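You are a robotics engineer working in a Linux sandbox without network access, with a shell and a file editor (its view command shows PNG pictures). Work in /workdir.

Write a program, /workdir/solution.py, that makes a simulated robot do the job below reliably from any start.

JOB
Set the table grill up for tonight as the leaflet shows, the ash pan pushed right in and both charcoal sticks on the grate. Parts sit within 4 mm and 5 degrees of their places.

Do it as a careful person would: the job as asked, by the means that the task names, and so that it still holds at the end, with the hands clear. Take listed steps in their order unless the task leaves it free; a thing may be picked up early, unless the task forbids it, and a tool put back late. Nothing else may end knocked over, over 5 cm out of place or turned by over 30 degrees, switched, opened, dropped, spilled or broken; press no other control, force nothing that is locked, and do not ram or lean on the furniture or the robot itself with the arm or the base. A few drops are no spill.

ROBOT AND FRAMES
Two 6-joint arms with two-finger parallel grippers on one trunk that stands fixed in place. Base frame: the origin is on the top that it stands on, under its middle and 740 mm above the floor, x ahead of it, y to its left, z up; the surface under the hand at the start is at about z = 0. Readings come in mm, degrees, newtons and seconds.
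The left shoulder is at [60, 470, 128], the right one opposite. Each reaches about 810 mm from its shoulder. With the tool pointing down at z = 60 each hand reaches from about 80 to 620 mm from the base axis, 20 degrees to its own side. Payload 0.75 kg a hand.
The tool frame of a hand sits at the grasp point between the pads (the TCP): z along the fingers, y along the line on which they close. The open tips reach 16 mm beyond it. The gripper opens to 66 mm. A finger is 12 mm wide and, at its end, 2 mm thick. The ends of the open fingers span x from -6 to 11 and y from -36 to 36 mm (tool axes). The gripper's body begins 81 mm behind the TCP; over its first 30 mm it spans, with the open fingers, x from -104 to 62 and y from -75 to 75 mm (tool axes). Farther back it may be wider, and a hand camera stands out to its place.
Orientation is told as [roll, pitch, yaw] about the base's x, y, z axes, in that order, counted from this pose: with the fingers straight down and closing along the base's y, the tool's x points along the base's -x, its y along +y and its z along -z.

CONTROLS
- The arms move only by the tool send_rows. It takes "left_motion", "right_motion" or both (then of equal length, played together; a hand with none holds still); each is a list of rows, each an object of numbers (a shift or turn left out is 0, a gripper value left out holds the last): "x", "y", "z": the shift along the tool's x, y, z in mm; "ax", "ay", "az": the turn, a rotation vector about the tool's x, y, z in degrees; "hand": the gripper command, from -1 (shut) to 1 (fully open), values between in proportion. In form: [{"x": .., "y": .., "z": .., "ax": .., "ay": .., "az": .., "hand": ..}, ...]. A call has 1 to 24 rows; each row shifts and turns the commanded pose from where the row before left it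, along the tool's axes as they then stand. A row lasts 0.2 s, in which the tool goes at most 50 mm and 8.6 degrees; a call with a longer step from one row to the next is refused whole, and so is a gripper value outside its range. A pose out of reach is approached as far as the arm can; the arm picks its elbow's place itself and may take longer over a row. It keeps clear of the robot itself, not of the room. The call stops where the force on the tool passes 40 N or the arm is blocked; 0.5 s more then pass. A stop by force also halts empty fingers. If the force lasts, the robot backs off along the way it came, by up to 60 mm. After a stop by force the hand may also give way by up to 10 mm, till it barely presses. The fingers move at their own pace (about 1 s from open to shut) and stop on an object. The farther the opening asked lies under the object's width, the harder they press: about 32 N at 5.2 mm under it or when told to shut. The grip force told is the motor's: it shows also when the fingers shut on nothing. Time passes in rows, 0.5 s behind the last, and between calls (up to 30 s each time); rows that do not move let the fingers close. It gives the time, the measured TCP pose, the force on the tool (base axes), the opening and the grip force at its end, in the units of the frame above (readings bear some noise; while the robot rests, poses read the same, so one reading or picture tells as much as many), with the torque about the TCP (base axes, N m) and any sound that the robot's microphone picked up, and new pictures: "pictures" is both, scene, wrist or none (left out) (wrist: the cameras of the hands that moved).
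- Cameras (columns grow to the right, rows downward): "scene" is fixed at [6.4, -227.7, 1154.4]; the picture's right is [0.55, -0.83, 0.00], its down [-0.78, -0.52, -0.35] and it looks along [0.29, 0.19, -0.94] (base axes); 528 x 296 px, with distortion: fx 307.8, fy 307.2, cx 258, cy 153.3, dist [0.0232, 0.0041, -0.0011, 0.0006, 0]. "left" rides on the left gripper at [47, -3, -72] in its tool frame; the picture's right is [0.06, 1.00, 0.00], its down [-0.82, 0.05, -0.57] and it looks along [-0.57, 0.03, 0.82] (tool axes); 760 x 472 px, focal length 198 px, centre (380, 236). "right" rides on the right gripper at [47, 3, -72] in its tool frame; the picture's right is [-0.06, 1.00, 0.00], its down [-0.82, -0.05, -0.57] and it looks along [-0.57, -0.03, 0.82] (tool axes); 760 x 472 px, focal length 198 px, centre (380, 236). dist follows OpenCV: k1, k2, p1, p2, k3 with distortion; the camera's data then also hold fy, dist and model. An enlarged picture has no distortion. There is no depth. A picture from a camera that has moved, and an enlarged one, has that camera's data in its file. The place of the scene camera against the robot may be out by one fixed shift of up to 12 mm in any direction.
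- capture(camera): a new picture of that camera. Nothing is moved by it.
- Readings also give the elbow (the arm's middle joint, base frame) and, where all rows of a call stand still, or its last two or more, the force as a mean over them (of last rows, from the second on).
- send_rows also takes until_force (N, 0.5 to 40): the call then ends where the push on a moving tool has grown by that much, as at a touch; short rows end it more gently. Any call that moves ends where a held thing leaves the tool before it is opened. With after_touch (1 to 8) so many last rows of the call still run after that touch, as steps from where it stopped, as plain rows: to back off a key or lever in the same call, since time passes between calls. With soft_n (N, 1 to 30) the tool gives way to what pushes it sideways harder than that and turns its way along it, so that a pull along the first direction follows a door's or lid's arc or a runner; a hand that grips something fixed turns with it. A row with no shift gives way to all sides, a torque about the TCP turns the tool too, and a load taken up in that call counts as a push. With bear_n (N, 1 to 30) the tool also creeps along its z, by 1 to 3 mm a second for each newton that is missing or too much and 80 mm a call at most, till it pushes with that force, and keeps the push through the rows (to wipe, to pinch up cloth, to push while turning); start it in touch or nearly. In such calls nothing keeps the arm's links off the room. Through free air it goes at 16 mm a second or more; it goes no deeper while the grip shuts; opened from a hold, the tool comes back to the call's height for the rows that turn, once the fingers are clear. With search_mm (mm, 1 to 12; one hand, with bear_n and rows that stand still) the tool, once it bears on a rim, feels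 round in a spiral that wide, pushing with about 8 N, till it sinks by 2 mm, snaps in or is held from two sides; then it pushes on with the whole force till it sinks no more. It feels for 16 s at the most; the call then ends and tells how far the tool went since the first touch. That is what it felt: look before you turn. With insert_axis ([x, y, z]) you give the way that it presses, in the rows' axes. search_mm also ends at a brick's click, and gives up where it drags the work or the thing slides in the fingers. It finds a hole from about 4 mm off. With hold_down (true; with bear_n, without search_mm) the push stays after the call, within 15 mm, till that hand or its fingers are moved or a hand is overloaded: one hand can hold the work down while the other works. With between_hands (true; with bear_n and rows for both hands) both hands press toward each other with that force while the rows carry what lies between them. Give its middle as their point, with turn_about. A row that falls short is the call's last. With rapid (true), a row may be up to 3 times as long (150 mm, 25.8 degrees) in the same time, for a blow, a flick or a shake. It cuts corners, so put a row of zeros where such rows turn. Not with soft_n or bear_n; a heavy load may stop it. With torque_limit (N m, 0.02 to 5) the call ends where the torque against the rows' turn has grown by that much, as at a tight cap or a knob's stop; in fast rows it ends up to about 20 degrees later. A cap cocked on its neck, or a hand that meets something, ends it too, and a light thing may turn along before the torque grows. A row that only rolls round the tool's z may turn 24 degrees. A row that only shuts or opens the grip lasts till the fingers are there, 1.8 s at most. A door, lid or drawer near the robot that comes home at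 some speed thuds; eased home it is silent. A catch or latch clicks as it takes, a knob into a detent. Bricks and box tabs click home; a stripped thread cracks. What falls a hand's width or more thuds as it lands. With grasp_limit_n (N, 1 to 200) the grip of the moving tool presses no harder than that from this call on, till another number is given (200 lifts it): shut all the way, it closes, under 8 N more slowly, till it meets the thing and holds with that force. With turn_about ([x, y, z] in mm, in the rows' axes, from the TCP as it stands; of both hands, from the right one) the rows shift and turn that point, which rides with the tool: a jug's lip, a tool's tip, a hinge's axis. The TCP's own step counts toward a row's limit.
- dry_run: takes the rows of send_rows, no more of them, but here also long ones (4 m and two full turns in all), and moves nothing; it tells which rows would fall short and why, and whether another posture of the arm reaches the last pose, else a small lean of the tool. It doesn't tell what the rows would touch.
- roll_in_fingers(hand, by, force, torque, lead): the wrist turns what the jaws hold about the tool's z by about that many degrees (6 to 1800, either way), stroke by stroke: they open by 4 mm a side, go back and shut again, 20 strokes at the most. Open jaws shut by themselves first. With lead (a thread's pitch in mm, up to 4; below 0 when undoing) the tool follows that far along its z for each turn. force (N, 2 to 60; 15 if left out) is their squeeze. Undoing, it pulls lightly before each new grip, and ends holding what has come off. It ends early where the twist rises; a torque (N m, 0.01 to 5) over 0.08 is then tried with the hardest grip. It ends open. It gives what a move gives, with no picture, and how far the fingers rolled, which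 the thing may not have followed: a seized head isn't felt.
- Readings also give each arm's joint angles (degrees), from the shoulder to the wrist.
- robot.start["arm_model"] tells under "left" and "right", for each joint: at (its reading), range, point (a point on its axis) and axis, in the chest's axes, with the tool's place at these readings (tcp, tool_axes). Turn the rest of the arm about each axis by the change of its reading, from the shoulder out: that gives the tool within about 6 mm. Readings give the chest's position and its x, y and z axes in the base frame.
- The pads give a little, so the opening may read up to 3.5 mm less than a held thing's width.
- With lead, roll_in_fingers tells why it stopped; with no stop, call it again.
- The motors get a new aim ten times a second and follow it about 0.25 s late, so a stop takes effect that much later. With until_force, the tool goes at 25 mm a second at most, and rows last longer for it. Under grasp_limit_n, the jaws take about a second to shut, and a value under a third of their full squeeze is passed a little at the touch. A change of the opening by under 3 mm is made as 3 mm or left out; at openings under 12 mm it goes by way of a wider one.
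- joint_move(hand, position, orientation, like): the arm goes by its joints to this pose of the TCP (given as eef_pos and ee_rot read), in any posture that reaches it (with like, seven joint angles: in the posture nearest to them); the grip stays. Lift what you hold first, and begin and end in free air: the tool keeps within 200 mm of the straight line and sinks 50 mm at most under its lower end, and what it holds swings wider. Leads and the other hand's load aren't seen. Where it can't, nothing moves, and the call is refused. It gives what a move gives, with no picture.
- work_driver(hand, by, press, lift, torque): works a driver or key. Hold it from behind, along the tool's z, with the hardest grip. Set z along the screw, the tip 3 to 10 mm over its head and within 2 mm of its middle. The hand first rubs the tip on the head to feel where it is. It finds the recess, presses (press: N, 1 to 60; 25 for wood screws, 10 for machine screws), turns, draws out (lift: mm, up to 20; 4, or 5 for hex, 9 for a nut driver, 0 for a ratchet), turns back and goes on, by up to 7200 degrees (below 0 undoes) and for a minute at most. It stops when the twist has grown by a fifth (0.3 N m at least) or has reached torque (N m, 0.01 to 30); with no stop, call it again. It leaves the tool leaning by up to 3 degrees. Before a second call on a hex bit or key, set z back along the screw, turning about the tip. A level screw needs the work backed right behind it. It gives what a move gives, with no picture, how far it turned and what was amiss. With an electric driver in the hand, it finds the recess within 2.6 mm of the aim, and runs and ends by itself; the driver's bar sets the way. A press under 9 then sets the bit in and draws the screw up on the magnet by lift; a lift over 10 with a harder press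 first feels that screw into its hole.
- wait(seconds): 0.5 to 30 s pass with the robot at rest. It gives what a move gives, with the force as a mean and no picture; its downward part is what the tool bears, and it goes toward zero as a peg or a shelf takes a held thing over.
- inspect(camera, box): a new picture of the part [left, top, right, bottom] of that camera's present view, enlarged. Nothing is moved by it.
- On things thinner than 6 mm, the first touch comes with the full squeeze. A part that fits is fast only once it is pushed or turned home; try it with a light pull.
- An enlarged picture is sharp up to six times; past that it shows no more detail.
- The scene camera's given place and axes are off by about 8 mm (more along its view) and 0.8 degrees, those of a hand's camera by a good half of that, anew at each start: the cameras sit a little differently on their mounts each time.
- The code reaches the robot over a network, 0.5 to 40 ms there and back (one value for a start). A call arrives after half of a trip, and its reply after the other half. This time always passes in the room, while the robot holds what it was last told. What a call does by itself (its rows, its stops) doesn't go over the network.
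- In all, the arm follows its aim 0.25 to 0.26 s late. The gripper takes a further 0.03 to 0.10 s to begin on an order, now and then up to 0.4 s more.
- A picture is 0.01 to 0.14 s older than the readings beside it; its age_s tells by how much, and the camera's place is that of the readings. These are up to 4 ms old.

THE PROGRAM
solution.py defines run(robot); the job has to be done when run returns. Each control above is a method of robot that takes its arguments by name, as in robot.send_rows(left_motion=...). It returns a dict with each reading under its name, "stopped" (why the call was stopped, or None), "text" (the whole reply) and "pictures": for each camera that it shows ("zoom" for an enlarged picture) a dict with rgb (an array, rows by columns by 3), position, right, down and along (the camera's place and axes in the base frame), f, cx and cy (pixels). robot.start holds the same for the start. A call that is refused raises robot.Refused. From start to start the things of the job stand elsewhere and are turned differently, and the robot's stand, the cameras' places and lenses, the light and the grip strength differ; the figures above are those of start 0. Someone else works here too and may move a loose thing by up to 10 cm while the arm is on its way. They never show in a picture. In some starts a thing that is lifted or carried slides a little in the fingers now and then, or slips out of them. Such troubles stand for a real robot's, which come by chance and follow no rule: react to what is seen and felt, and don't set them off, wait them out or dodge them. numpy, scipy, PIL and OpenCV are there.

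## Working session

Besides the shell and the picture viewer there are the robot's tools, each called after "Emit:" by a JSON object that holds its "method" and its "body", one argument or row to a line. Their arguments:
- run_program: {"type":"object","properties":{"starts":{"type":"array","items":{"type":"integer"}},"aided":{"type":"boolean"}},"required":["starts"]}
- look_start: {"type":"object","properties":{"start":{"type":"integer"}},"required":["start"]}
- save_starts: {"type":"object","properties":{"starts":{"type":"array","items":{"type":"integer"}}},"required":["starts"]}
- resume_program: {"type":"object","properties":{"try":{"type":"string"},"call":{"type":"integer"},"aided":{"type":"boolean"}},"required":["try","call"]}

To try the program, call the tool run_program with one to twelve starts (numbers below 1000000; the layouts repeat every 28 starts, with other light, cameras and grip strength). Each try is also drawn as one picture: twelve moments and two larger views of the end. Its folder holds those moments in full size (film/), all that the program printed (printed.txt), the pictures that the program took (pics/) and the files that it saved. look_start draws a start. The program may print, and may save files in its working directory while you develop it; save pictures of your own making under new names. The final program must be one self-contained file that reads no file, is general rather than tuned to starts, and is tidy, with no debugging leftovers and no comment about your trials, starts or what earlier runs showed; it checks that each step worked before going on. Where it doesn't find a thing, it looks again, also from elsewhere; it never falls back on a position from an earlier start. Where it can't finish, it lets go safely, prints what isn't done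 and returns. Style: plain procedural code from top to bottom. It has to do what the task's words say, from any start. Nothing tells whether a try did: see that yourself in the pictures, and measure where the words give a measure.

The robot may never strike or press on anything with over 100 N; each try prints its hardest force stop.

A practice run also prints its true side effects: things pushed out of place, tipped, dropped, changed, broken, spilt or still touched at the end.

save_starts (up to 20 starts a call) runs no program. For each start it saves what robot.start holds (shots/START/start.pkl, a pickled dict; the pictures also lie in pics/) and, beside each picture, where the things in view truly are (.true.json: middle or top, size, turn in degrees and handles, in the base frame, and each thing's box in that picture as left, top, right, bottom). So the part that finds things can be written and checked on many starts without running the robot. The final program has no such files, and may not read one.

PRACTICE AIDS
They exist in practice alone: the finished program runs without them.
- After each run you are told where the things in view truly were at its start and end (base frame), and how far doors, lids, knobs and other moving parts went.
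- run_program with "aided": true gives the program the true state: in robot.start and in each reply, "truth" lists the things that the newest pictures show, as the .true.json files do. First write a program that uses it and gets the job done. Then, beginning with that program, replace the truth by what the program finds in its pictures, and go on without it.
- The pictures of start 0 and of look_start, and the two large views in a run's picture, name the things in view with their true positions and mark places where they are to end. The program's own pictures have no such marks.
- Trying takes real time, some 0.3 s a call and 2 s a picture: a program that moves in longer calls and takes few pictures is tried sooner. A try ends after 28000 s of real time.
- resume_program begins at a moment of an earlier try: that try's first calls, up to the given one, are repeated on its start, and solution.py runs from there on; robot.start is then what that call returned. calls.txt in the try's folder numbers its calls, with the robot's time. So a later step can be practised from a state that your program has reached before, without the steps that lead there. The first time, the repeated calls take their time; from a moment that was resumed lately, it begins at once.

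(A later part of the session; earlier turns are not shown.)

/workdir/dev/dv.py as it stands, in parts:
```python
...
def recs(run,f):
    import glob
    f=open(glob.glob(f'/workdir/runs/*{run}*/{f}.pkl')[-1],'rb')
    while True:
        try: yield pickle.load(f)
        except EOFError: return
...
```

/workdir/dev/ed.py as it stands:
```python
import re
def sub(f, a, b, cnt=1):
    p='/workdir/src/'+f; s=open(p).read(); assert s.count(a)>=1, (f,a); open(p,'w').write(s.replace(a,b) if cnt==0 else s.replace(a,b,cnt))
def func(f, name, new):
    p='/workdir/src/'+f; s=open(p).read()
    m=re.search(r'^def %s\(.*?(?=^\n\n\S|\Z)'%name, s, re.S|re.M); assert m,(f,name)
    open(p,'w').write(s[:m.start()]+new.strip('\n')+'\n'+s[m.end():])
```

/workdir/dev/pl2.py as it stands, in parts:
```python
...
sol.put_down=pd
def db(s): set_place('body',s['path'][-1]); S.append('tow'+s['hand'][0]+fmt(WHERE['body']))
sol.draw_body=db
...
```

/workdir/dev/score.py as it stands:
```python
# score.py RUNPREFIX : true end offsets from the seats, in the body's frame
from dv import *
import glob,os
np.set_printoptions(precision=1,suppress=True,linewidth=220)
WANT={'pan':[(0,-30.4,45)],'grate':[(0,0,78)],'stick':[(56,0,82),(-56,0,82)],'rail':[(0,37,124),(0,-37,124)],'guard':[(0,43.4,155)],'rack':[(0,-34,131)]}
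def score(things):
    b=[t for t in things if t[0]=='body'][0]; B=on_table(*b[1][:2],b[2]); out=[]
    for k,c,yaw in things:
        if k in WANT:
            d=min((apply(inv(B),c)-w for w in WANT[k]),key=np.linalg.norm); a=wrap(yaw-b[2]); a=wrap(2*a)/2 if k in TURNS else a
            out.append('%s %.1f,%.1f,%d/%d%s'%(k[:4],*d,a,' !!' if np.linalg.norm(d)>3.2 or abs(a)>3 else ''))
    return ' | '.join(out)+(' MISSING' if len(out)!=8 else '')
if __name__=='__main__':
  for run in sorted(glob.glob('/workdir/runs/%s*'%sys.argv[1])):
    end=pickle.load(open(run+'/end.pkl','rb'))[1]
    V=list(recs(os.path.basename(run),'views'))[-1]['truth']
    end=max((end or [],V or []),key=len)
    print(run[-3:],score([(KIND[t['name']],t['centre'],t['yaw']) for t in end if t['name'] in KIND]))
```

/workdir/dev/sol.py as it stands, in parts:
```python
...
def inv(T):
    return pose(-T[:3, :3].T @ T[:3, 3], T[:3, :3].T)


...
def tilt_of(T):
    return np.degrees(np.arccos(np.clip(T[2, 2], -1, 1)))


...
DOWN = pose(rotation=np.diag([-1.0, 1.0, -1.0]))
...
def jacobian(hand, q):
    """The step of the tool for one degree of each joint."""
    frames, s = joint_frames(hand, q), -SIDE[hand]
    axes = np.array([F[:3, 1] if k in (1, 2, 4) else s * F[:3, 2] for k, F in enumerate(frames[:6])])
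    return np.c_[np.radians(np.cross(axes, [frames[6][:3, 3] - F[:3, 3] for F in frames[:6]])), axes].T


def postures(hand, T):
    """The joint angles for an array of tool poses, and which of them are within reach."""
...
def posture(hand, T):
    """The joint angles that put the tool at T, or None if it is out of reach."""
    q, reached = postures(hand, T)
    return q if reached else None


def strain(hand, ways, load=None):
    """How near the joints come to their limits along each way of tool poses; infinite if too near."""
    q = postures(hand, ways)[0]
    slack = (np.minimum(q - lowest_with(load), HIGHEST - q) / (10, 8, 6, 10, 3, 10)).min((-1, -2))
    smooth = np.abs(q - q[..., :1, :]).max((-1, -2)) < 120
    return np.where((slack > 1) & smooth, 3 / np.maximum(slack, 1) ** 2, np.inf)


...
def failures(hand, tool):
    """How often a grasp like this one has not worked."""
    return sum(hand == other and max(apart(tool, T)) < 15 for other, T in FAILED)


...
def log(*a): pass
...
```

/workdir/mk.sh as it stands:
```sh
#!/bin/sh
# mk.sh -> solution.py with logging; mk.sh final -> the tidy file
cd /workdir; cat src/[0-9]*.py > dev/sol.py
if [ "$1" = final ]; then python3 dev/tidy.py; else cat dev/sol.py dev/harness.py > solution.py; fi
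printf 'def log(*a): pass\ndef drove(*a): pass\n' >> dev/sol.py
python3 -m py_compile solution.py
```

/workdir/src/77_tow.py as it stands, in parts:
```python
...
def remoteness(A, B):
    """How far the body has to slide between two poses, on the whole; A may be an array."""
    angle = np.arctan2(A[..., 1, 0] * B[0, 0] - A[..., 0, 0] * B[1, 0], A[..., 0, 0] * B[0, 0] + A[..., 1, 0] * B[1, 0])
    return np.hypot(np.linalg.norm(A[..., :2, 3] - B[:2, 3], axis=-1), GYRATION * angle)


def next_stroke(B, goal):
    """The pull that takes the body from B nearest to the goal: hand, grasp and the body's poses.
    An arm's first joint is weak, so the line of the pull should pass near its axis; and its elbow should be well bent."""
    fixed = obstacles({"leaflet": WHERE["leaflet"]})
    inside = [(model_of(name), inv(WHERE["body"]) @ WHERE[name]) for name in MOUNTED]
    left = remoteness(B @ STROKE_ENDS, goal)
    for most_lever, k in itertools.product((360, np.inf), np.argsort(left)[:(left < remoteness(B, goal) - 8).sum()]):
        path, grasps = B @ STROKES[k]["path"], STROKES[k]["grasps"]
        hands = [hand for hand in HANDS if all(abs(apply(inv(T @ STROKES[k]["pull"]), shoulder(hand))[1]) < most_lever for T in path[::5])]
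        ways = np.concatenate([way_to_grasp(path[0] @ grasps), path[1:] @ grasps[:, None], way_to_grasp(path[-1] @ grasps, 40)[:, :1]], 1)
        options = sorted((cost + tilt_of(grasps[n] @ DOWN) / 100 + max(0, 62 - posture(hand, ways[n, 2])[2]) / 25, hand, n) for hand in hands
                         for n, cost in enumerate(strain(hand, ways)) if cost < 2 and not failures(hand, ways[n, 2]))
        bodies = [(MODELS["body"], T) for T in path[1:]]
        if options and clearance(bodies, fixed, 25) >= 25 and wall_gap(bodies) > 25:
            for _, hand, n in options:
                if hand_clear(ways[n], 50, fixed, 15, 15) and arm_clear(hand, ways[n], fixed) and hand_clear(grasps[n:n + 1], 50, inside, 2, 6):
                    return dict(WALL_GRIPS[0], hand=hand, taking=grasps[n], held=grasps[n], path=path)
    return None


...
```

Emit:
{"method": "run_program", "body": {
  "starts": [321,322,330,331,332,333],
  "aided": true
}}

```text
start 321: the program ran to its end; ended at 1277 s after 689 calls; force stops 0; side effects: none; picture: runs/036_start321/film.png
truly, at the start (base frame, mm): table grill body middle [408.0, 31.0, 73.0], turned -1.0 degrees; ash pan middle [249.0, -313.0, 17.0], turned -95.0 degrees; fire grate middle [463.0, 335.0, 20.0], turned -102.0 degrees; charcoal stick middle [339.0, -140.0, 16.0], turned 89.0 degrees; steel rail middle [426.0, -268.0, 7.0], turned -83.0 degrees; charcoal stick middle [329.0, -441.0, 16.0], turned 148.0 degrees; steel rail middle [222.0, -36.0, 7.0], turned -79.0 degrees; wind guard middle [610.0, -250.0, 30.0], turned -66.0 degrees; grill rack middle [194.0, 298.0, 12.0], turned 165.0 degrees
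truly, at the end (base frame, mm): table grill body middle [408.0, 31.0, 73.0], turned -1.0 degrees; ash pan middle [408.0, 0.0, 45.0], turned -1.0 degrees; fire grate middle [408.0, 31.0, 78.0], turned 179.0 degrees; charcoal stick middle [353.0, 32.0, 82.0], turned 179.0 degrees; steel rail middle [407.0, -5.0, 124.0], turned 179.0 degrees; charcoal stick middle [464.0, 31.0, 82.0], turned 179.0 degrees; steel rail middle [409.0, 69.0, 124.0], turned -1.0 degrees; wind guard middle [410.0, 75.0, 155.0], turned -1.0 degrees; grill rack middle [408.0, -2.0, 131.0], turned -1.0 degrees
Trying again: the right arm was stopped in row 6 (right hand): the held thing left the tool.
Trying again: the left arm was stopped in row 6 (left hand): the held thing left the tool.
Trying again: the stick 2 is not where it should be.
Trying again: the left arm was stopped in row 5 (left hand): the held thing left the tool.
The grill is set up.

start 322: the program ran to its end; ended at 774 s after 460 calls; force stops 0; side effects: none; picture: runs/036_start322/film.png
truly, at the start (base frame, mm): table grill body middle [385.0, 171.0, 73.0], turned -91.0 degrees; ash pan middle [213.0, -144.0, 17.0], turned -92.0 degrees; fire grate middle [355.0, 471.0, 20.0], turned -103.0 degrees; charcoal stick middle [236.0, 15.0, 16.0], turned -77.0 degrees; steel rail middle [336.0, -152.0, 7.0], turned -96.0 degrees; charcoal stick middle [170.0, -320.0, 16.0], turned 33.0 degrees; steel rail middle [612.0, 98.0, 7.0], turned -146.0 degrees; wind guard middle [421.0, -122.0, 30.0], turned -91.0 degrees; grill rack middle [142.0, 210.0, 12.0], turned -5.0 degrees; leaflet middle [616.0, 566.0, 133.0], turned -92.0 degrees
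truly, at the end (base frame, mm): table grill body middle [385.0, 171.0, 73.0], turned -91.0 degrees; ash pan middle [354.0, 170.0, 45.0], turned -91.0 degrees; fire grate middle [385.0, 171.0, 78.0], turned -91.0 degrees; charcoal stick middle [386.0, 227.0, 82.0], turned 89.0 degrees; steel rail middle [423.0, 172.0, 124.0], turned -91.0 degrees; charcoal stick middle [386.0, 115.0, 82.0], turned -90.0 degrees; steel rail middle [348.0, 172.0, 124.0], turned 89.0 degrees; wind guard middle [429.0, 170.0, 155.0], turned -91.0 degrees; grill rack middle [351.0, 171.0, 131.0], turned -91.0 degrees; leaflet middle [616.0, 566.0, 133.0], turned -92.0 degrees
The grill is set up.

start 330: the program ran to its end; ended at 1199 s after 700 calls; force stops 4, the hardest at 40 N; side effects: none; picture: runs/036_start330/film.png
truly, at the start (base frame, mm): table grill body middle [475.0, 102.0, 73.0], turned 83.0 degrees; ash pan middle [156.0, -202.0, 17.0], turned -104.0 degrees; fire grate middle [397.0, 369.0, 20.0], turned 90.0 degrees; charcoal stick middle [110.0, 31.0, 16.0], turned -125.0 degrees; steel rail middle [284.0, -175.0, 7.0], turned 96.0 degrees; charcoal stick middle [343.0, -373.0, 16.0], turned 148.0 degrees; steel rail middle [421.0, -172.0, 7.0], turned -87.0 degrees; wind guard middle [515.0, -190.0, 30.0], turned -101.0 degrees; grill rack middle [169.0, 275.0, 12.0], turned -57.0 degrees; leaflet middle [566.0, 467.0, 133.0], turned -88.0 degrees
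truly, at the end (base frame, mm): table grill body middle [284.0, -42.0, 73.0], turned 53.0 degrees; ash pan middle [310.0, -61.0, 45.0], turned 52.0 degrees; fire grate middle [284.0, -41.0, 78.0], turned 53.0 degrees; charcoal stick middle [251.0, -87.0, 82.0], turned 53.0 degrees; steel rail middle [313.0, -65.0, 124.0], turned -127.0 degrees; charcoal stick middle [317.0, 2.0, 82.0], turned 53.0 degrees; steel rail middle [255.0, -20.0, 124.0], turned -127.0 degrees; wind guard middle [249.0, -15.0, 155.0], turned 53.0 degrees; grill rack middle [311.0, -62.0, 131.0], turned 53.0 degrees; leaflet middle [566.0, 467.0, 133.0], turned -88.0 degrees
Trying again: the stick 1 is not where it should be.
The grill is set up.

start 331: the program ran to its end; ended at 999 s after 556 calls; force stops 0; side effects: none; picture: runs/036_start331/film.png
truly, at the start (base frame, mm): table grill body middle [220.0, -21.0, 73.0], turned 23.0 degrees; ash pan middle [240.0, -403.0, 17.0], turned -100.0 degrees; fire grate middle [481.0, 228.0, 20.0], turned -87.0 degrees; charcoal stick middle [246.0, -281.0, 16.0], turned -68.0 degrees; steel rail middle [607.0, -118.0, 7.0], turned -37.0 degrees; charcoal stick middle [200.0, -550.0, 16.0], turned 14.0 degrees; steel rail middle [413.0, -273.0, 7.0], turned -88.0 degrees; wind guard middle [627.0, -372.0, 30.0], turned -106.0 degrees; grill rack middle [222.0, 281.0, 12.0], turned 171.0 degrees; leaflet middle [668.0, 272.0, 133.0], turned -88.0 degrees
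truly, at the end (base frame, mm): table grill body middle [220.0, -21.0, 73.0], turned 23.0 degrees; ash pan middle [232.0, -50.0, 45.0], turned 23.0 degrees; fire grate middle [219.0, -21.0, 78.0], turned -157.0 degrees; charcoal stick middle [168.0, -44.0, 82.0], turned 24.0 degrees; steel rail middle [235.0, -54.0, 124.0], turned 23.0 degrees; charcoal stick middle [270.0, 1.0, 82.0], turned 23.0 degrees; steel rail middle [204.0, 13.0, 124.0], turned -157.0 degrees; wind guard middle [202.0, 18.0, 155.0], turned 23.0 degrees; grill rack middle [232.0, -50.0, 131.0], turned 23.0 degrees
Trying again: the pan is not where it should be.
Trying again: the right arm was stopped in row 11 (right hand): the held thing left the tool.
The grill is set up.

start 332: the program ran to its end; ended at 753 s after 424 calls; force stops 0; side effects: none; picture: runs/036_start332/film.png
truly, at the start (base frame, mm): table grill body middle [222.0, -29.0, 73.0], turned 98.0 degrees; ash pan middle [274.0, -391.0, 17.0], turned -96.0 degrees; fire grate middle [510.0, 151.0, 20.0], turned -92.0 degrees; charcoal stick middle [295.0, -221.0, 16.0], turned -95.0 degrees; steel rail middle [243.0, -608.0, 7.0], turned -169.0 degrees; charcoal stick middle [469.0, -519.0, 16.0], turned -132.0 degrees; steel rail middle [648.0, -301.0, 7.0], turned 120.0 degrees; wind guard middle [469.0, -304.0, 30.0], turned -76.0 degrees; grill rack middle [206.0, 277.0, 12.0], turned -142.0 degrees
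truly, at the end (base frame, mm): table grill body middle [175.0, -55.0, 73.0], turned 72.0 degrees; ash pan middle [204.0, -65.0, 45.0], turned 72.0 degrees; fire grate middle [175.0, -54.0, 78.0], turned -108.0 degrees; charcoal stick middle [156.0, -107.0, 82.0], turned -109.0 degrees; steel rail middle [139.0, -43.0, 124.0], turned -108.0 degrees; charcoal stick middle [193.0, -2.0, 82.0], turned -108.0 degrees; steel rail middle [211.0, -65.0, 124.0], turned -108.0 degrees; wind guard middle [133.0, -40.0, 155.0], turned 72.0 degrees; grill rack middle [206.0, -65.0, 131.0], turned 72.0 degrees
The grill is set up.

start 333: the program ran to its end; ended at 893 s after 501 calls; force stops 0; side effects: none; picture: runs/036_start333/film.png
truly, at the start (base frame, mm): table grill body middle [438.0, 214.0, 73.0], turned -170.0 degrees; ash pan middle [194.0, -93.0, 17.0], turned -94.0 degrees; fire grate middle [242.0, 485.0, 20.0], turned 96.0 degrees; charcoal stick middle [203.0, 32.0, 16.0], turned -107.0 degrees; steel rail middle [414.0, -35.0, 7.0], turned -93.0 degrees; charcoal stick middle [305.0, -283.0, 16.0], turned 42.0 degrees; steel rail middle [324.0, -95.0, 7.0], turned 97.0 degrees; wind guard middle [508.0, -64.0, 30.0], turned -100.0 degrees; grill rack middle [92.0, 216.0, 12.0], turned -33.0 degrees; leaflet middle [572.0, 598.0, 133.0], turned -91.0 degrees
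truly, at the end (base frame, mm): table grill body middle [438.0, 214.0, 73.0], turned -170.0 degrees; ash pan middle [433.0, 245.0, 45.0], turned -170.0 degrees; fire grate middle [438.0, 213.0, 78.0], turned 10.0 degrees; charcoal stick middle [383.0, 203.0, 82.0], turned -170.0 degrees; steel rail middle [432.0, 249.0, 124.0], turned 10.0 degrees; charcoal stick middle [492.0, 225.0, 82.0], turned -170.0 degrees; steel rail middle [444.0, 177.0, 124.0], turned -170.0 degrees; wind guard middle [445.0, 171.0, 155.0], turned -170.0 degrees; grill rack middle [432.0, 246.0, 131.0], turned -170.0 degrees; leaflet middle [572.0, 598.0, 133.0], turned -91.0 degrees
Trying again: the left arm was stopped in row 6 (left hand): the held thing left the tool.
The grill is set up.
```

```bash
cd /workdir/dev; export OMP_NUM_THREADS=1 OPENBLAS_NUM_THREADS=1; python3 score.py 036; grep -E "tow|STOP|shut body" ../runs/036_start330/log.txt | cut -c1-130; cat > z15.py <<'E'
# tow strokes: posture, pull direction, amplification, and whether stopped
from dv import *
import glob,os,re
for run in sorted(sum((glob.glob('/workdir/runs/%s*'%a) for a in sys.argv[1:]),[])):
    L=open(run+'/log.txt').read().splitlines(); run=os.path.basename(run)
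    if not any('shut body' in l for l in L): continue
    D=list(recs(run,'drives'))
    for i,l in enumerate(L):
        if 'shut body' in l:
            c=int(l.split()[0]); d=[d for d in D if d['call']<c][-1]; h,q=d['hand'],d['read']
            seg=[]
            for m in L[i+1:]:
                seg.append(m)
                if 'towed' in m: break
            F=[np.linalg.norm([float(x) for x in re.findall(r'\[([^\]]*)\]',m)[1].split()]) for m in seg if ' tow [' in m]
            stop=any('STOP' in m for m in seg)
            J=jacobian(h,q); J=np.r_[J[:3]/np.radians(1)/1000,J[3:]]
            amp=np.linalg.norm(np.linalg.inv(J.T)[:3],axis=0)
            print(run,h[0],'q',q.round(),'amp',amp[:3].round(1),'F',np.round(F),'STOP' if stop else '')
E
python3 z15.py 032 033 034 036
```

```text
321 pan 0.5,-0.6,0/0 | grat 0.0,0.0,0/0 | stic 1.0,0.0,0/0 | rail -0.4,1.0,0/0 | stic -0.0,1.0,0/0 | rail 0.3,1.0,0/0 | guar 1.2,0.6,0/0 | rack 0.6,1.0,0/0
322 pan 1.5,-0.6,0/0 | grat 0.0,0.0,0/0 | stic -0.0,0.0,0/0 | rail -1.7,1.0,0/0 | stic -0.0,2.0,0/1 | rail -0.4,-0.0,0/0 | guar 0.2,0.6,0/0 | rack 0.6,0.0,0/0
330 pan 0.5,-1.8,0/-1 | grat 0.8,0.6,0/0 | stic 0.2,-0.7,0/0 | rail -0.9,-0.0,0/0 | stic -1.0,0.1,0/0 | rail 0.1,-0.6,0/0 | guar 0.5,0.8,0/0 | rack 0.3,0.4,0/0
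331 pan -0.3,-1.0,0/0 | grat -0.9,0.4,0/0 | stic -0.9,-0.9,0/1 | rail 0.9,0.8,0/0 | stic -1.4,0.7,0/0 | rail -1.4,0.5,0/0 | guar -1.3,-0.5,0/0 | rack -0.3,2.6,0/0
332 pan -0.5,-0.3,0/0 | grat 1.0,0.3,0/0 | stic 0.7,2.0,0/-1 | rail 0.3,0.9,0/0 | stic -0.0,-0.7,0/0 | rail 1.6,-0.3,0/0 | guar 1.3,1.2,0/0 | rack 0.1,1.4,0/0
333 pan -0.5,-1.0,0/0 | grat 0.2,1.0,0/0 | stic 0.1,1.3,0/0 | rail -0.2,1.5,0/0 | stic 0.9,-1.5,0/0 | rail 0.5,0.5,0/0 | guar 0.6,0.2,0/0 | rack 0.4,1.4,0/0
48 t131 tow plan 22 [479.7 100.8] 82 [330.  10.] 15
85 t258 tow plan 12 [479.6 101. ] 82 [270. -50.] 60
211 t459 shut body [-0.3 -1.2  0.5] 22.0
212 t460 STOP stopped in row 3 (right hand): the force on the tool passed its limit at 40 N (the readings are from after the stop)
218 t466 towed [100.1  94.2  -0.4   0.1   0.1  -2.4] [-0.4 -0.6  0.   0.   0.  -0. ]
218 t466 tow plan 12 [478.8  99.1] 82 [270. -50.] 60
231 t488 shut body [ 0.8  1.  -0.6] 22.0
232 t490 STOP stopped in row 4 (right hand): the force on the tool passed its limit at 40 N (the readings are from after the stop)
238 t496 towed [100.5  94.6  -0.3  -0.   -0.1  -2.4] [-0.4 -0.1  0.   0.   0.   0.1]
238 t496 tow plan 22 [477.4  97.2] 82 [270. -50.] 60
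252 t519 shut body [-0.2 -0.5 -1.1] 22.0
253 t520 tow [-5.9 -1.5  0.4  0.1  0.4  1.2] [ 23.1 -15.4  -4.6]
254 t521 tow [-3.2 -4.2  0.2  0.1  0.4 -0.1] [ 23.2 -14.6  -2.8]
255 t522 tow [-5.4 -5.9  0.6 -0.2  0.5  0.3] [ 24.  -13.4  -2.6]
256 t523 tow [-5.5 -7.5  0.4 -0.4  0.5 -0.3] [ 22.  -10.   -6.2]
257 t525 tow [-5.4 -7.3  0.4 -0.9  0.5 -0.8] [20.3 -6.2 -2.9]
258 t526 tow [ 3.1 -1.5 -0.1 -1.3  0.1 -3.2] [ 2.2  7.7 -8.1]
259 t526 tow [ 5.2  0.3 -0.1 -1.4 -0.2 -3.6] [-15.8  21.3  -1.5]
265 t532 towed [-0.9  4.5  0.  -0.1  0.1  4.1] [ 0.5 -2.2  0.   0.   0.   0.5]
265 t532 tow plan 17 [455.4 100.1] 93 [270. -50.] 60
281 t559 shut body [-0.6 -0.4 -1.3] 22.0
282 t560 STOP stopped in row 3 (right hand): the force on the tool passed its limit at 40 N (the readings are from after the stop)
288 t566 towed [ 80.3 112.   -0.6   0.1  -0.1  -2.7] [-0.8 -1.1  0.   0.   0.  -0. ]
288 t566 tow plan 17 [455.1  98.1] 93 [270. -50.] 60
302 t585 shut body [-1.3  0.1 -0.7] 22.0
303 t586 STOP stopped in row 7 (right hand): the force on the tool passed its limit at 40 N (the readings are from after the stop)
309 t592 towed [49.1 97.6  0.3 -0.   0.1 16.7] [ 1.7 -1.6  0.   0.   0.  -1. ]
309 t592 tow plan 12 [449.2  88.4] 89 [270. -50.] 60
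321 t615 shut body [-0.5  0.4 -0.3] 22.0
322 t618 tow [-2.3 -2.6  3.6 -0.4  0.2  0.6] [21.3 28.2 -5.4]
323 t620 tow [-2.3 -1.1  3.4 -0.3  0.1  0.4] [19.1 26.  -5.9]
324 t622 tow [-1.7 -0.9  3.1 -0.3  0.2  0.8] [18.4 23.8 -8.8]
325 t624 tow [ 0.6  0.8  2.5 -0.2  0.1  0.6] [17.4 23.7 -6.5]
326 t627 tow [-0.2  0.7  2.4 -0.3  0.1  0.3] [ 15.5  22.5 -10.2]
327 t627 tow [ 0.3  1.1  2.3 -0.   0.3  0.4] [ 13.9  16.  -13.2]
328 t628 tow [1.3 2.  2.4 0.4 0.1 0.3] [  4.    8.4 -19. ]
334 t634 towed [-0.7 -0.6 -0.4 -0.1 -0.1 -0.3] [0.2 2.8 0.  0.  0.  0. ]
334 t634 tow plan 7 [359.3 -20. ] 91 [270. -50.] 60
344 t655 shut body [ 0.5  0.5 -1.2] 22.0
345 t657 tow [-5.5  1.6  1.3  0.   0.3  0.1] [20.3 16.4 -4.7]
346 t659 tow [-7.7  4.7  1.5  0.2  0.3  0.9] [20.6 12.7 -2.5]
347 t662 tow [-6.1  8.3  1.3  0.4  0.3  2.4] [19.4 10.  -3.3]
348 t664 tow [-9.1  7.5  1.4  0.8  0.4  2.6] [16.   2.5 -0.8]
349 t667 tow [-7.7  5.8  1.6  1.2  0.5  3.8] [15.  -0.5 -0.1]
350 t668 tow [-3.4  4.7  1.5  1.3 -0.2  4.8] [  6.3 -15.   -4.9]
351 t668 tow [-2.1  2.9  1.7  1.2  0.   4.9] [  0.4 -24.5   2.9]
357 t675 towed [ 9.8 -2.  -0.7  0.1 -0.1 -4.9] [-0.5  2.5  0.   0.   0.   0.1]
032_start184 l q [ 47.  34.  63. -11.  68.  43.] amp [1.9 4.2 7.6] F [31. 30. 27. 23. 25. 28. 22.] 
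032_start184 r q [ 54.  38.  56. -12.  68.  35.] amp [1.9 4.7 8.7] F [34. 33. 32. 31. 31. 21. 19.] 
032_start186 l q [ 26.   8. 102.   0.  69. -10.] amp [2.6 3.3 4.6] F [22. 21. 19. 20. 20. 18. 16.] 
032_start189 r q [ 47.  21.  84.  -5.  76. -59.] amp [2.2 3.4 5.6] F [30. 30. 29. 28. 27. 28. 17.] 
032_start206 l q [ 73.  38.  63. -40.  72.  90.] amp [1.9 4.2 7.6] F [28. 30. 30. 29. 27. 25. 29.] 
033_start301 r q [ 47.  21.  84.  -5.  76. -59.] amp [2.2 3.4 5.6] F [31. 30. 29. 28. 27. 25. 19.] 
033_start302 r q [ 53.  44.  45.   9.  74. 148.] amp [ 1.8  5.8 11.3] F [] STOP
033_start302 r q [ 53.  45.  44.   9.  74. -31.] amp [ 1.8  6.  11.6] F [] STOP
033_start302 l q [ 39.  23.  79.   1.  79. -59.] amp [2.1 3.5 5.9] F [27. 27. 26. 21. 22. 12. 26.] 
033_start302 l q [32. 23. 80.  1. 79. 35.] amp [2.1 3.5 5.9] F [28. 31. 34. 30. 32. 23. 23.] 
033_start302 r q [  52.   41.   52.  -17.   76. -123.] amp [1.9 5.  9.4] F [35. 33. 27. 30. 30. 14. 21.] 
033_start302 r q [48. 35. 63.  1. 63. -5.] amp [1.9 4.2 7.6] F [31. 30. 28. 25. 25. 21. 26.] 
033_start304 r q [ 60.   7. 104.   1.  71.  53.] amp [2.7 3.3 4.6] F [23. 21. 21. 19. 20. 15. 15.] 
033_start308 l q [ 63.  -8. 121.   2.  67.  62.] amp [3.4 3.5 4. ] F [18. 17. 18. 21. 22. 21. 15.] 
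033_start318 l q [ 73.  38.  62. -40.  72.  90.] amp [1.9 4.2 7.7] F [29. 29. 29. 30. 30. 27. 22.] 
034_start310 r q [31. 26. 77. -1. 58. -2.] amp [2.1 3.6 6.1] F [30. 28. 29. 27. 26. 27. 16.] 
034_start311 l q [ 49.  27.  73.  -6.  81. -47.] amp [2.1 3.7 6.4] F [32. 30. 25. 24. 25. 26. 25.] 
034_start311 r q [  73.   44.   46.  -17.   83. -110.] amp [ 1.8  5.7 10.9] F [35. 34. 30. 29. 28. 28. 23.] 
034_start311 r q [ 72.  22.  81.   2.  76. -42.] amp [2.2 3.5 5.7] F [22. 22. 26. 26. 26. 13. 10.] 
034_start312 r q [  47.   39.   56.  -20.   81. -104.] amp [1.9 4.6 8.7] F [34. 31. 30. 27. 25. 23. 24.] 
034_start312 l q [ 58.  47.  40. -11.  75.  25.] amp [ 1.8  6.8 13.4] F [36. 32. 31. 31. 29. 16. 18.] 
034_start316 l q [ 43.  22.  83.   7.  54. -23.] amp [2.2 3.4 5.6] F [26. 26. 22. 23. 21. 16. 13.] 
034_start316 r q [ 62.  37.  57.   0.  86. -92.] amp [1.9 4.6 8.6] F [33. 32. 30. 29. 27. 27. 23.] 
034_start317 r q [38. 36. 60. -6. 63. 15.] amp [1.9 4.3 7.9] F [30. 28. 24. 21. 19. 20. 18.] 
034_start317 l q [  61.   36.   60.  -14.   72. -136.] amp [1.9 4.4 8. ] F [35. 33. 33. 30. 30. 24. 20.] 
034_start317 r q [ 67.  22.  83.   3.  54. -12.] amp [2.2 3.4 5.6] F [24. 25. 23. 21. 26. 24. 24.] 
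036_start330 r q [ 53.  46.  43.   9.  75. -32.] amp [ 1.8  6.2 12.1] F [] STOP
036_start330 r q [ 53.  44.  47.  10.  73. 148.] amp [ 1.8  5.6 10.8] F [] STOP
036_start330 l q [ 39.  24.  79.   1.  79. -59.] amp [2.1 3.5 5.9] F [28. 28. 28. 25. 21. 11. 27.] 
036_start330 r q [ 52.  43.  49.  13.  75. -44.] amp [ 1.8  5.4 10.2] F [] STOP
036_start330 r q [  55.   46.   43.  -17.   79. -128.] amp [ 1.8  6.2 12. ] F [] STOP
036_start330 r q [ 53.  37.  59.  12.  69. 139.] amp [1.9 4.4 8.2] F [36. 33. 31. 30. 29. 25. 21.] 
036_start330 r q [ 41.  27.  76.  16.  66. -57.] amp [2.1 3.6 6.2] F [27. 24. 22. 16. 15. 17. 25.] 
036_start332 r q [ 60.   7. 104.   1.  71.  53.] amp [2.7 3.3 4.6] F [21. 19. 23. 21. 19. 19. 19.] 
```

```bash
cd /workdir/dev; export OMP_NUM_THREADS=1 OPENBLAS_NUM_THREADS=1; cat > e1.py <<'E'
from ed import *
sub('77_tow.py','''    for most_lever, k in itertools.product((360, np.inf), np.argsort(left)''','''    for (most_lever, least_bend), k in itertools.product(((360, 55), (360, 0), (np.inf, 0)), np.argsort(left)''')
sub('77_tow.py','''        options = sorted((cost + tilt_of(grasps[n] @ DOWN) / 100 + max(0, 62 - posture(hand, ways[n, 2])[2]) / 25, hand, n) for hand in hands
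                         for n, cost in enumerate(strain(hand, ways)) if cost < 2 and not failures(hand, ways[n, 2]))
''','''        options = sorted((cost + tilt_of(grasps[n] @ DOWN) / 100 + max(0, 62 - bend) / 25, hand, n) for hand in hands
                         for n, (cost, bend) in enumerate(zip(strain(hand, ways), postures(hand, ways[:, 2:-1])[0][..., 2].min(1)))
                         if cost < 2 and bend > least_bend and not failures(hand, ways[n, 2]))
''')
E
python3 e1.py; cd ..; ./mk.sh; cd dev; sed -i "s/S.append('tow'+s\['hand'\]\[0\]+fmt(WHERE\['body'\]))/S.append('tow'+s['hand'][0]+'%d'%posture(s['hand'],s['path'][0]@s['taking'])[2]+fmt(WHERE['body']))/" pl2.py; (python3 pl2.py 0 2 3 4 8 9 10 > /tmp/p1.txt 2>&1 &  python3 pl2.py 16 17 18 21 22 24 > /tmp/p2.txt 2>&1; wait); cat /tmp/p1.txt /tmp/p2.txt | sed 's/ pan:.* rac:.//'; awk 'length>150' ../src/77_tow.py
```

```text
0 (182,87,-92) sti>R rai>R towl120(228,66,-116) pan>R 14s
2 (556,-102,29) rai>R5 towr78(461,-182,10) gua>R pan>R10 5s
3 (499,115,177) rai>L towl75(359,122,177) towl93(340,25,-178) towr75(315,16,177) pan>R 6s
4 (578,-90,152) rac>L towr56(440,-116,149) towl56(354,-65,149) towr89(386,-8,172) towr83(369,-19,178) pan>Rs 5s
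8 (409,6,117) rai>R rac>L towl81(329,45,149) towr60(262,-26,144) pan>R pan>Rs 6s
9 (514,-64,25) towr58(409,-82,-4) towl60(366,-40,-3) pan>Rs 5s
10 (344,89,-86) towl62(315,107,-100) pan>R 14s
16 (470,16,173) sti>R towl62(395,38,-166) pan>R 7s
17 (603,203,-154) rai>L towl63(466,233,-151) towl80(481,223,-158) pan>R 7s
18 (429,213,146) gua>R25 towl84(416,227,153) 5s
21 (490,-132,-168) towr84(431,-144,-167) pan>Rs 5s
22 (475,102,83) pan>R sti>L rai>R rai>R gua>R towl79(490,51,91) towr56(372,0,75) towr58(264,-45,50) gua>R 7s
24 (222,-29,98) towr103(172,-53,74) pan>R10 4s
    for (most_lever, least_bend), k in itertools.product(((360, 55), (360, 0), (np.inf, 0)), np.argsort(left)[:(left < remoteness(B, goal) - 8).sum()]):
```

```bash
cd /workdir; md5sum solution.py dev/final_v1.py; ls; ls src; cat mk.sh; cat src/77_tow.py; diff -r /tmp/src_bak8 src
```

```text
760502ade6279e87a06b9c1d21794ffb  solution.py
ccfd5ad66730c977c87e49e716373899  dev/final_v1.py
__pycache__
build.sh
dev
lst.py
mk.sh
pics
runs
shots
solution.py
src
start0
00_head.py
10_models.py
20_arm.py
30_vision.py
35_search.py
40_room.py
50_motion.py
60_look.py
70_survey.py
75_plan.py
77_tow.py
78_observe.py
80_handle.py
85_recover.py
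90_run.py
#!/bin/sh
# mk.sh -> solution.py with logging; mk.sh final -> the tidy file
cd /workdir; cat src/[0-9]*.py > dev/sol.py
if [ "$1" = final ]; then python3 dev/tidy.py; else cat dev/sol.py dev/harness.py > solution.py; fi
printf 'def log(*a): pass\ndef drove(*a): pass\n' >> dev/sol.py
python3 -m py_compile solution.py
# ---------------------------------------------------------------- planning how to slide the body

GYRATION = 115.0   # how far from its middle the body's feet rub, on the whole
WALL_GRIPS = [new_grip(at, RIM - 26, closing, (0, -20, 20, -40, 40), 0, (50, 22, 50))
              for at, closing in [((x, 0), 90) for x in (-114, 114)] + [((x, y), 0) for x in (-70, 0, 70) for y in (-64, 64)]]


def drift(at, heading, length):
    """How the body moves, in its own frame, when a point of it is drawn by `length` with a pull toward `heading`."""
    pull = np.array([np.cos(np.radians(heading)), np.sin(np.radians(heading))])
    spin = (at[0] * pull[1] - at[1] * pull[0]) / GYRATION ** 2 + 1e-9
    time = length / np.linalg.norm(pull + spin * np.array([-at[1], at[0]]))
    pivot = shift(-pull[1] / spin, pull[0] / spin)
    return pivot @ turn(2, np.degrees(spin * time)) @ inv(pivot)


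def wall_grasps(grip):
    """The tool's poses for a grip on the body's wall at which the fingers clear the other walls."""
    return np.array([T for tilt in grip["tilts"] for flip in (0, 180) for T in [grasp_pose(grip, tilt, flip)]
                     if hand_clear(way_to_grasp(T), grip["open"], [(MODELS["body"], np.eye(4))], 6, 10)])


STROKES = [{"path": np.array([drift(grip["at"], heading, part * length) for part in np.linspace(0, 1, 6)]),
            "grasps": grasps, "pull": on_table(*grip["at"], heading)}
           for grip in WALL_GRIPS for grasps in [wall_grasps(grip)] for heading in range(0, 360, 20) for length in (30, 60, 100, 140)]
STROKE_ENDS = np.array([stroke["path"][-1] for stroke in STROKES])


def remoteness(A, B):
    """How far the body has to slide between two poses, on the whole; A may be an array."""
    angle = np.arctan2(A[..., 1, 0] * B[0, 0] - A[..., 0, 0] * B[1, 0], A[..., 0, 0] * B[0, 0] + A[..., 1, 0] * B[1, 0])
    return np.hypot(np.linalg.norm(A[..., :2, 3] - B[:2, 3], axis=-1), GYRATION * angle)


def next_stroke(B, goal):
    """The pull that takes the body from B nearest to the goal: hand, grasp and the body's poses.
    An arm's first joint is weak, so the line of the pull should pass near its axis; and its elbow should be well bent."""
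    fixed = obstacles({"leaflet": WHERE["leaflet"]})
    inside = [(model_of(name), inv(WHERE["body"]) @ WHERE[name]) for name in MOUNTED]
    left = remoteness(B @ STROKE_ENDS, goal)
    for (most_lever, least_bend), k in itertools.product(((360, 55), (360, 0), (np.inf, 0)), np.argsort(left)[:(left < remoteness(B, goal) - 8).sum()]):
        path, grasps = B @ STROKES[k]["path"], STROKES[k]["grasps"]
        hands = [hand for hand in HANDS if all(abs(apply(inv(T @ STROKES[k]["pull"]), shoulder(hand))[1]) < most_lever for T in path[::5])]
        ways = np.concatenate([way_to_grasp(path[0] @ grasps), path[1:] @ grasps[:, None], way_to_grasp(path[-1] @ grasps, 40)[:, :1]], 1)
        options = sorted((cost + tilt_of(grasps[n] @ DOWN) / 100 + max(0, 62 - bend) / 25, hand, n) for hand in hands
                         for n, (cost, bend) in enumerate(zip(strain(hand, ways), postures(hand, ways[:, 2:-1])[0][..., 2].min(1)))
                         if cost < 2 and bend > least_bend and not failures(hand, ways[n, 2]))
        bodies = [(MODELS["body"], T) for T in path[1:]]
        if options and clearance(bodies, fixed, 25) >= 25 and wall_gap(bodies) > 25:
            for _, hand, n in options:
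                if hand_clear(ways[n], 50, fixed, 15, 15) and arm_clear(hand, ways[n], fixed) and hand_clear(grasps[n:n + 1], 50, inside, 2, 6):
                    return dict(WALL_GRIPS[0], hand=hand, taking=grasps[n], held=grasps[n], path=path)
    return None


@functools.cache
def seatings(name):
    """The grasps, with ways in the body's frame, by which a part gets to its seat past the parts before it."""
    kind, others = kind_of(name), [(model_of(other), T) for other, T in built_up_to(name, np.eye(4)).items()]
    return [dict(grasp, way=way) for grasp in grasps_of(kind, 0) for way in ways_in(kind, [usual_seat(name)])
            if hand_clear(way @ grasp["held"], grasp["free"], others, finger_room(name), 9)]


def effort(bodies):
    """For each of the body's poses, what it would cost to put the remaining parts in."""
    total = np.zeros(len(bodies))
    for name in loose_parts():
        open_ones = np.isfinite(total)
        total[open_ones] += np.min([plan["cost"] + min(strain(plan["hand"], way_to_grasp(WHERE[name] @ plan["held"]), name), HAND_OVER)
                                    + strain(plan["hand"], bodies[open_ones, None] @ (plan["way"] @ plan["held"])[[0, -1]], name)
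                                    for plan in seatings(name)], 0)
    return total


def way_open(name, B, layout):
    """Whether a part can be brought to its seat with the body at B, past the other things of a layout."""
    grill = built_up_to(name, B)
    return any(np.isfinite(strain(plan["hand"], way @ plan["held"], name)) and can_put(name, plan, way, {**layout, **grill}, list(grill))
               for plan in seatings(name) for way in [B @ plan["way"]])


def workable(B):
    """Whether the remaining parts can be put in with the body at B, once loose things are out of the way."""
    return all(way_open(name, B, {"leaflet": WHERE["leaflet"]}) for name in loose_parts())


def pan_lane(B):
    """The room before the slot that must stay free till the pan is in."""
    return [(MODELS["pan"], B @ shift(0, y, 3.5) @ usual_seat("pan")) for y in (-165, -80) if "pan" not in MOUNTED]


def in_the_way(path):
    """The loose parts that the body would brush on a path, or hem in at its end."""
    bodies, later = [(MODELS["body"], B) for B in path], dict(WHERE, body=path[-1])
    return [name for name in loose_parts() for part in [[(model_of(name), WHERE[name])]]
            if clearance(part, bodies, 16) < 16 or clearance(part, bodies[-1:], 70) < 70
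            and not any(can_pick(name, grasp, WHERE[name], later) for grasp in pick_options(name, WHERE[name], 10))]


def tow_path(goal):
    """The body's poses on its way to a goal, or None if it cannot be drawn there."""
    path = [WHERE["body"]]
    while remoteness(path[-1], goal) > 15:
        stroke = next_stroke(path[-1], goal)
        if stroke is None or len(path) > 40:
            return None
        path += list(stroke["path"][1:])
    return path


def plan_tow():
    """A path for the body to a pose near by, at and around which the remaining parts can be put in."""
    goals = np.array([on_table(x, y, yaw) for x in range(180, 500, 30) for y in range(-200, 221, 30) for yaw in range(0, 360, 15)])
    nearby = np.array([on_table(x, y, yaw) for x, y, yaw in itertools.product((-10, 10), (-10, 10), (-4, 4))])
    costs, plans = effort(goals) + remoteness(goals, WHERE["body"]) / 25, []
    for k in np.argsort(costs)[:np.isfinite(costs).sum()]:
        if len(plans) < 5 and all(remoteness(goals[k], plan[1][-1]) > 45 for plan in plans) \
                and clearance([(MODELS["body"], goals[k])], obstacles({"leaflet": WHERE["leaflet"]}), 30) >= 30 \
                and np.isfinite(effort(goals[k] @ nearby)).all() and all(workable(B) for B in goals[k] @ nearby):
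            path = tow_path(goals[k])
            if path is not None and len(path) > 1:
                plans.append((costs[k] + HAND_OVER * len(in_the_way(path)), path + [goals[k]]))
    if not plans:
        raise Trouble("there is no place to slide the body to")
    return min(plans, key=lambda plan: plan[0])[1]


diff -r /tmp/src_bak8/77_tow.py src/77_tow.py
41c41
<     for most_lever, k in itertools.product((360, np.inf), np.argsort(left)[:(left < remoteness(B, goal) - 8).sum()]):
---
>     for (most_lever, least_bend), k in itertools.product(((360, 55), (360, 0), (np.inf, 0)), np.argsort(left)[:(left < remoteness(B, goal) - 8).sum()]):
45,46c45,47
<         options = sorted((cost + tilt_of(grasps[n] @ DOWN) / 100 + max(0, 62 - posture(hand, ways[n, 2])[2]) / 25, hand, n) for hand in hands
<                          for n, cost in enumerate(strain(hand, ways)) if cost < 2 and not failures(hand, ways[n, 2]))
---
>         options = sorted((cost + tilt_of(grasps[n] @ DOWN) / 100 + max(0, 62 - bend) / 25, hand, n) for hand in hands
>                          for n, (cost, bend) in enumerate(zip(strain(hand, ways), postures(hand, ways[:, 2:-1])[0][..., 2].min(1)))
>                          if cost < 2 and bend > least_bend and not failures(hand, ways[n, 2]))
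```

```bash
cd /workdir; export OMP_NUM_THREADS=1 OPENBLAS_NUM_THREADS=1
python3 - <<'E'
p='src/77_tow.py'
s=open(p).read()
old="""    for (most_lever, least_bend), k in itertools.product(((360, 55), (360, 0), (np.inf, 0)), np.argsort(left)[:(left < remoteness(B, goal) - 8).sum()]):
"""
new="""    helpful = np.argsort(left)[:(left < remoteness(B, goal) - 8).sum()]
    for (most_lever, least_bend), k in itertools.product(((360, 55), (360, 0), (np.inf, 0)), helpful):
"""
assert old in s
open(p,'w').write(s.replace(old,new))
E
./mk.sh final; cp solution.py dev/final_v2.py; md5sum solution.py; diff dev/final_v1.py solution.py; awk 'length>150' solution.py | wc -l; wc solution.py; grep -nE "pickle|open\(|#dev|truth|log\(" solution.py | head
```

```text
f9eb1fc221821de088d2991f4285ad6f  solution.py
1476c1476,1477
<     for most_lever, k in itertools.product((360, np.inf), np.argsort(left)[:(left < remoteness(B, goal) - 8).sum()]):
---
>     helpful = np.argsort(left)[:(left < remoteness(B, goal) - 8).sum()]
>     for (most_lever, least_bend), k in itertools.product(((360, 55), (360, 0), (np.inf, 0)), helpful):
1480,1481c1481,1483
<         options = sorted((cost + tilt_of(grasps[n] @ DOWN) / 100 + max(0, 62 - posture(hand, ways[n, 2])[2]) / 25, hand, n) for hand in hands
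<                          for n, cost in enumerate(strain(hand, ways)) if cost < 2 and not failures(hand, ways[n, 2]))
---
>         options = sorted((cost + tilt_of(grasps[n] @ DOWN) / 100 + max(0, 62 - bend) / 25, hand, n) for hand in hands
>                          for n, (cost, bend) in enumerate(zip(strain(hand, ways), postures(hand, ways[:, 2:-1])[0][..., 2].min(1)))
>                          if cost < 2 and bend > least_bend and not failures(hand, ways[n, 2]))
0
  2135  13830 104408 solution.py
611:        return np.log(sample(view["image"], project(view, apply(inv(view["camera"]), places))) + 4)
617:        view["kept"]["wood"] = (np.median(shown, 0) if len(shown) > 20 else np.log([168, 139, 94])).astype(np.float32)
1511:def way_open(name, B, layout):
1520:    return all(way_open(name, B, {"leaflet": WHERE["leaflet"]}) for name in loose_parts())
2050:    lane_blocked = name == "pan" and not way_open(name, B, WHERE)
```

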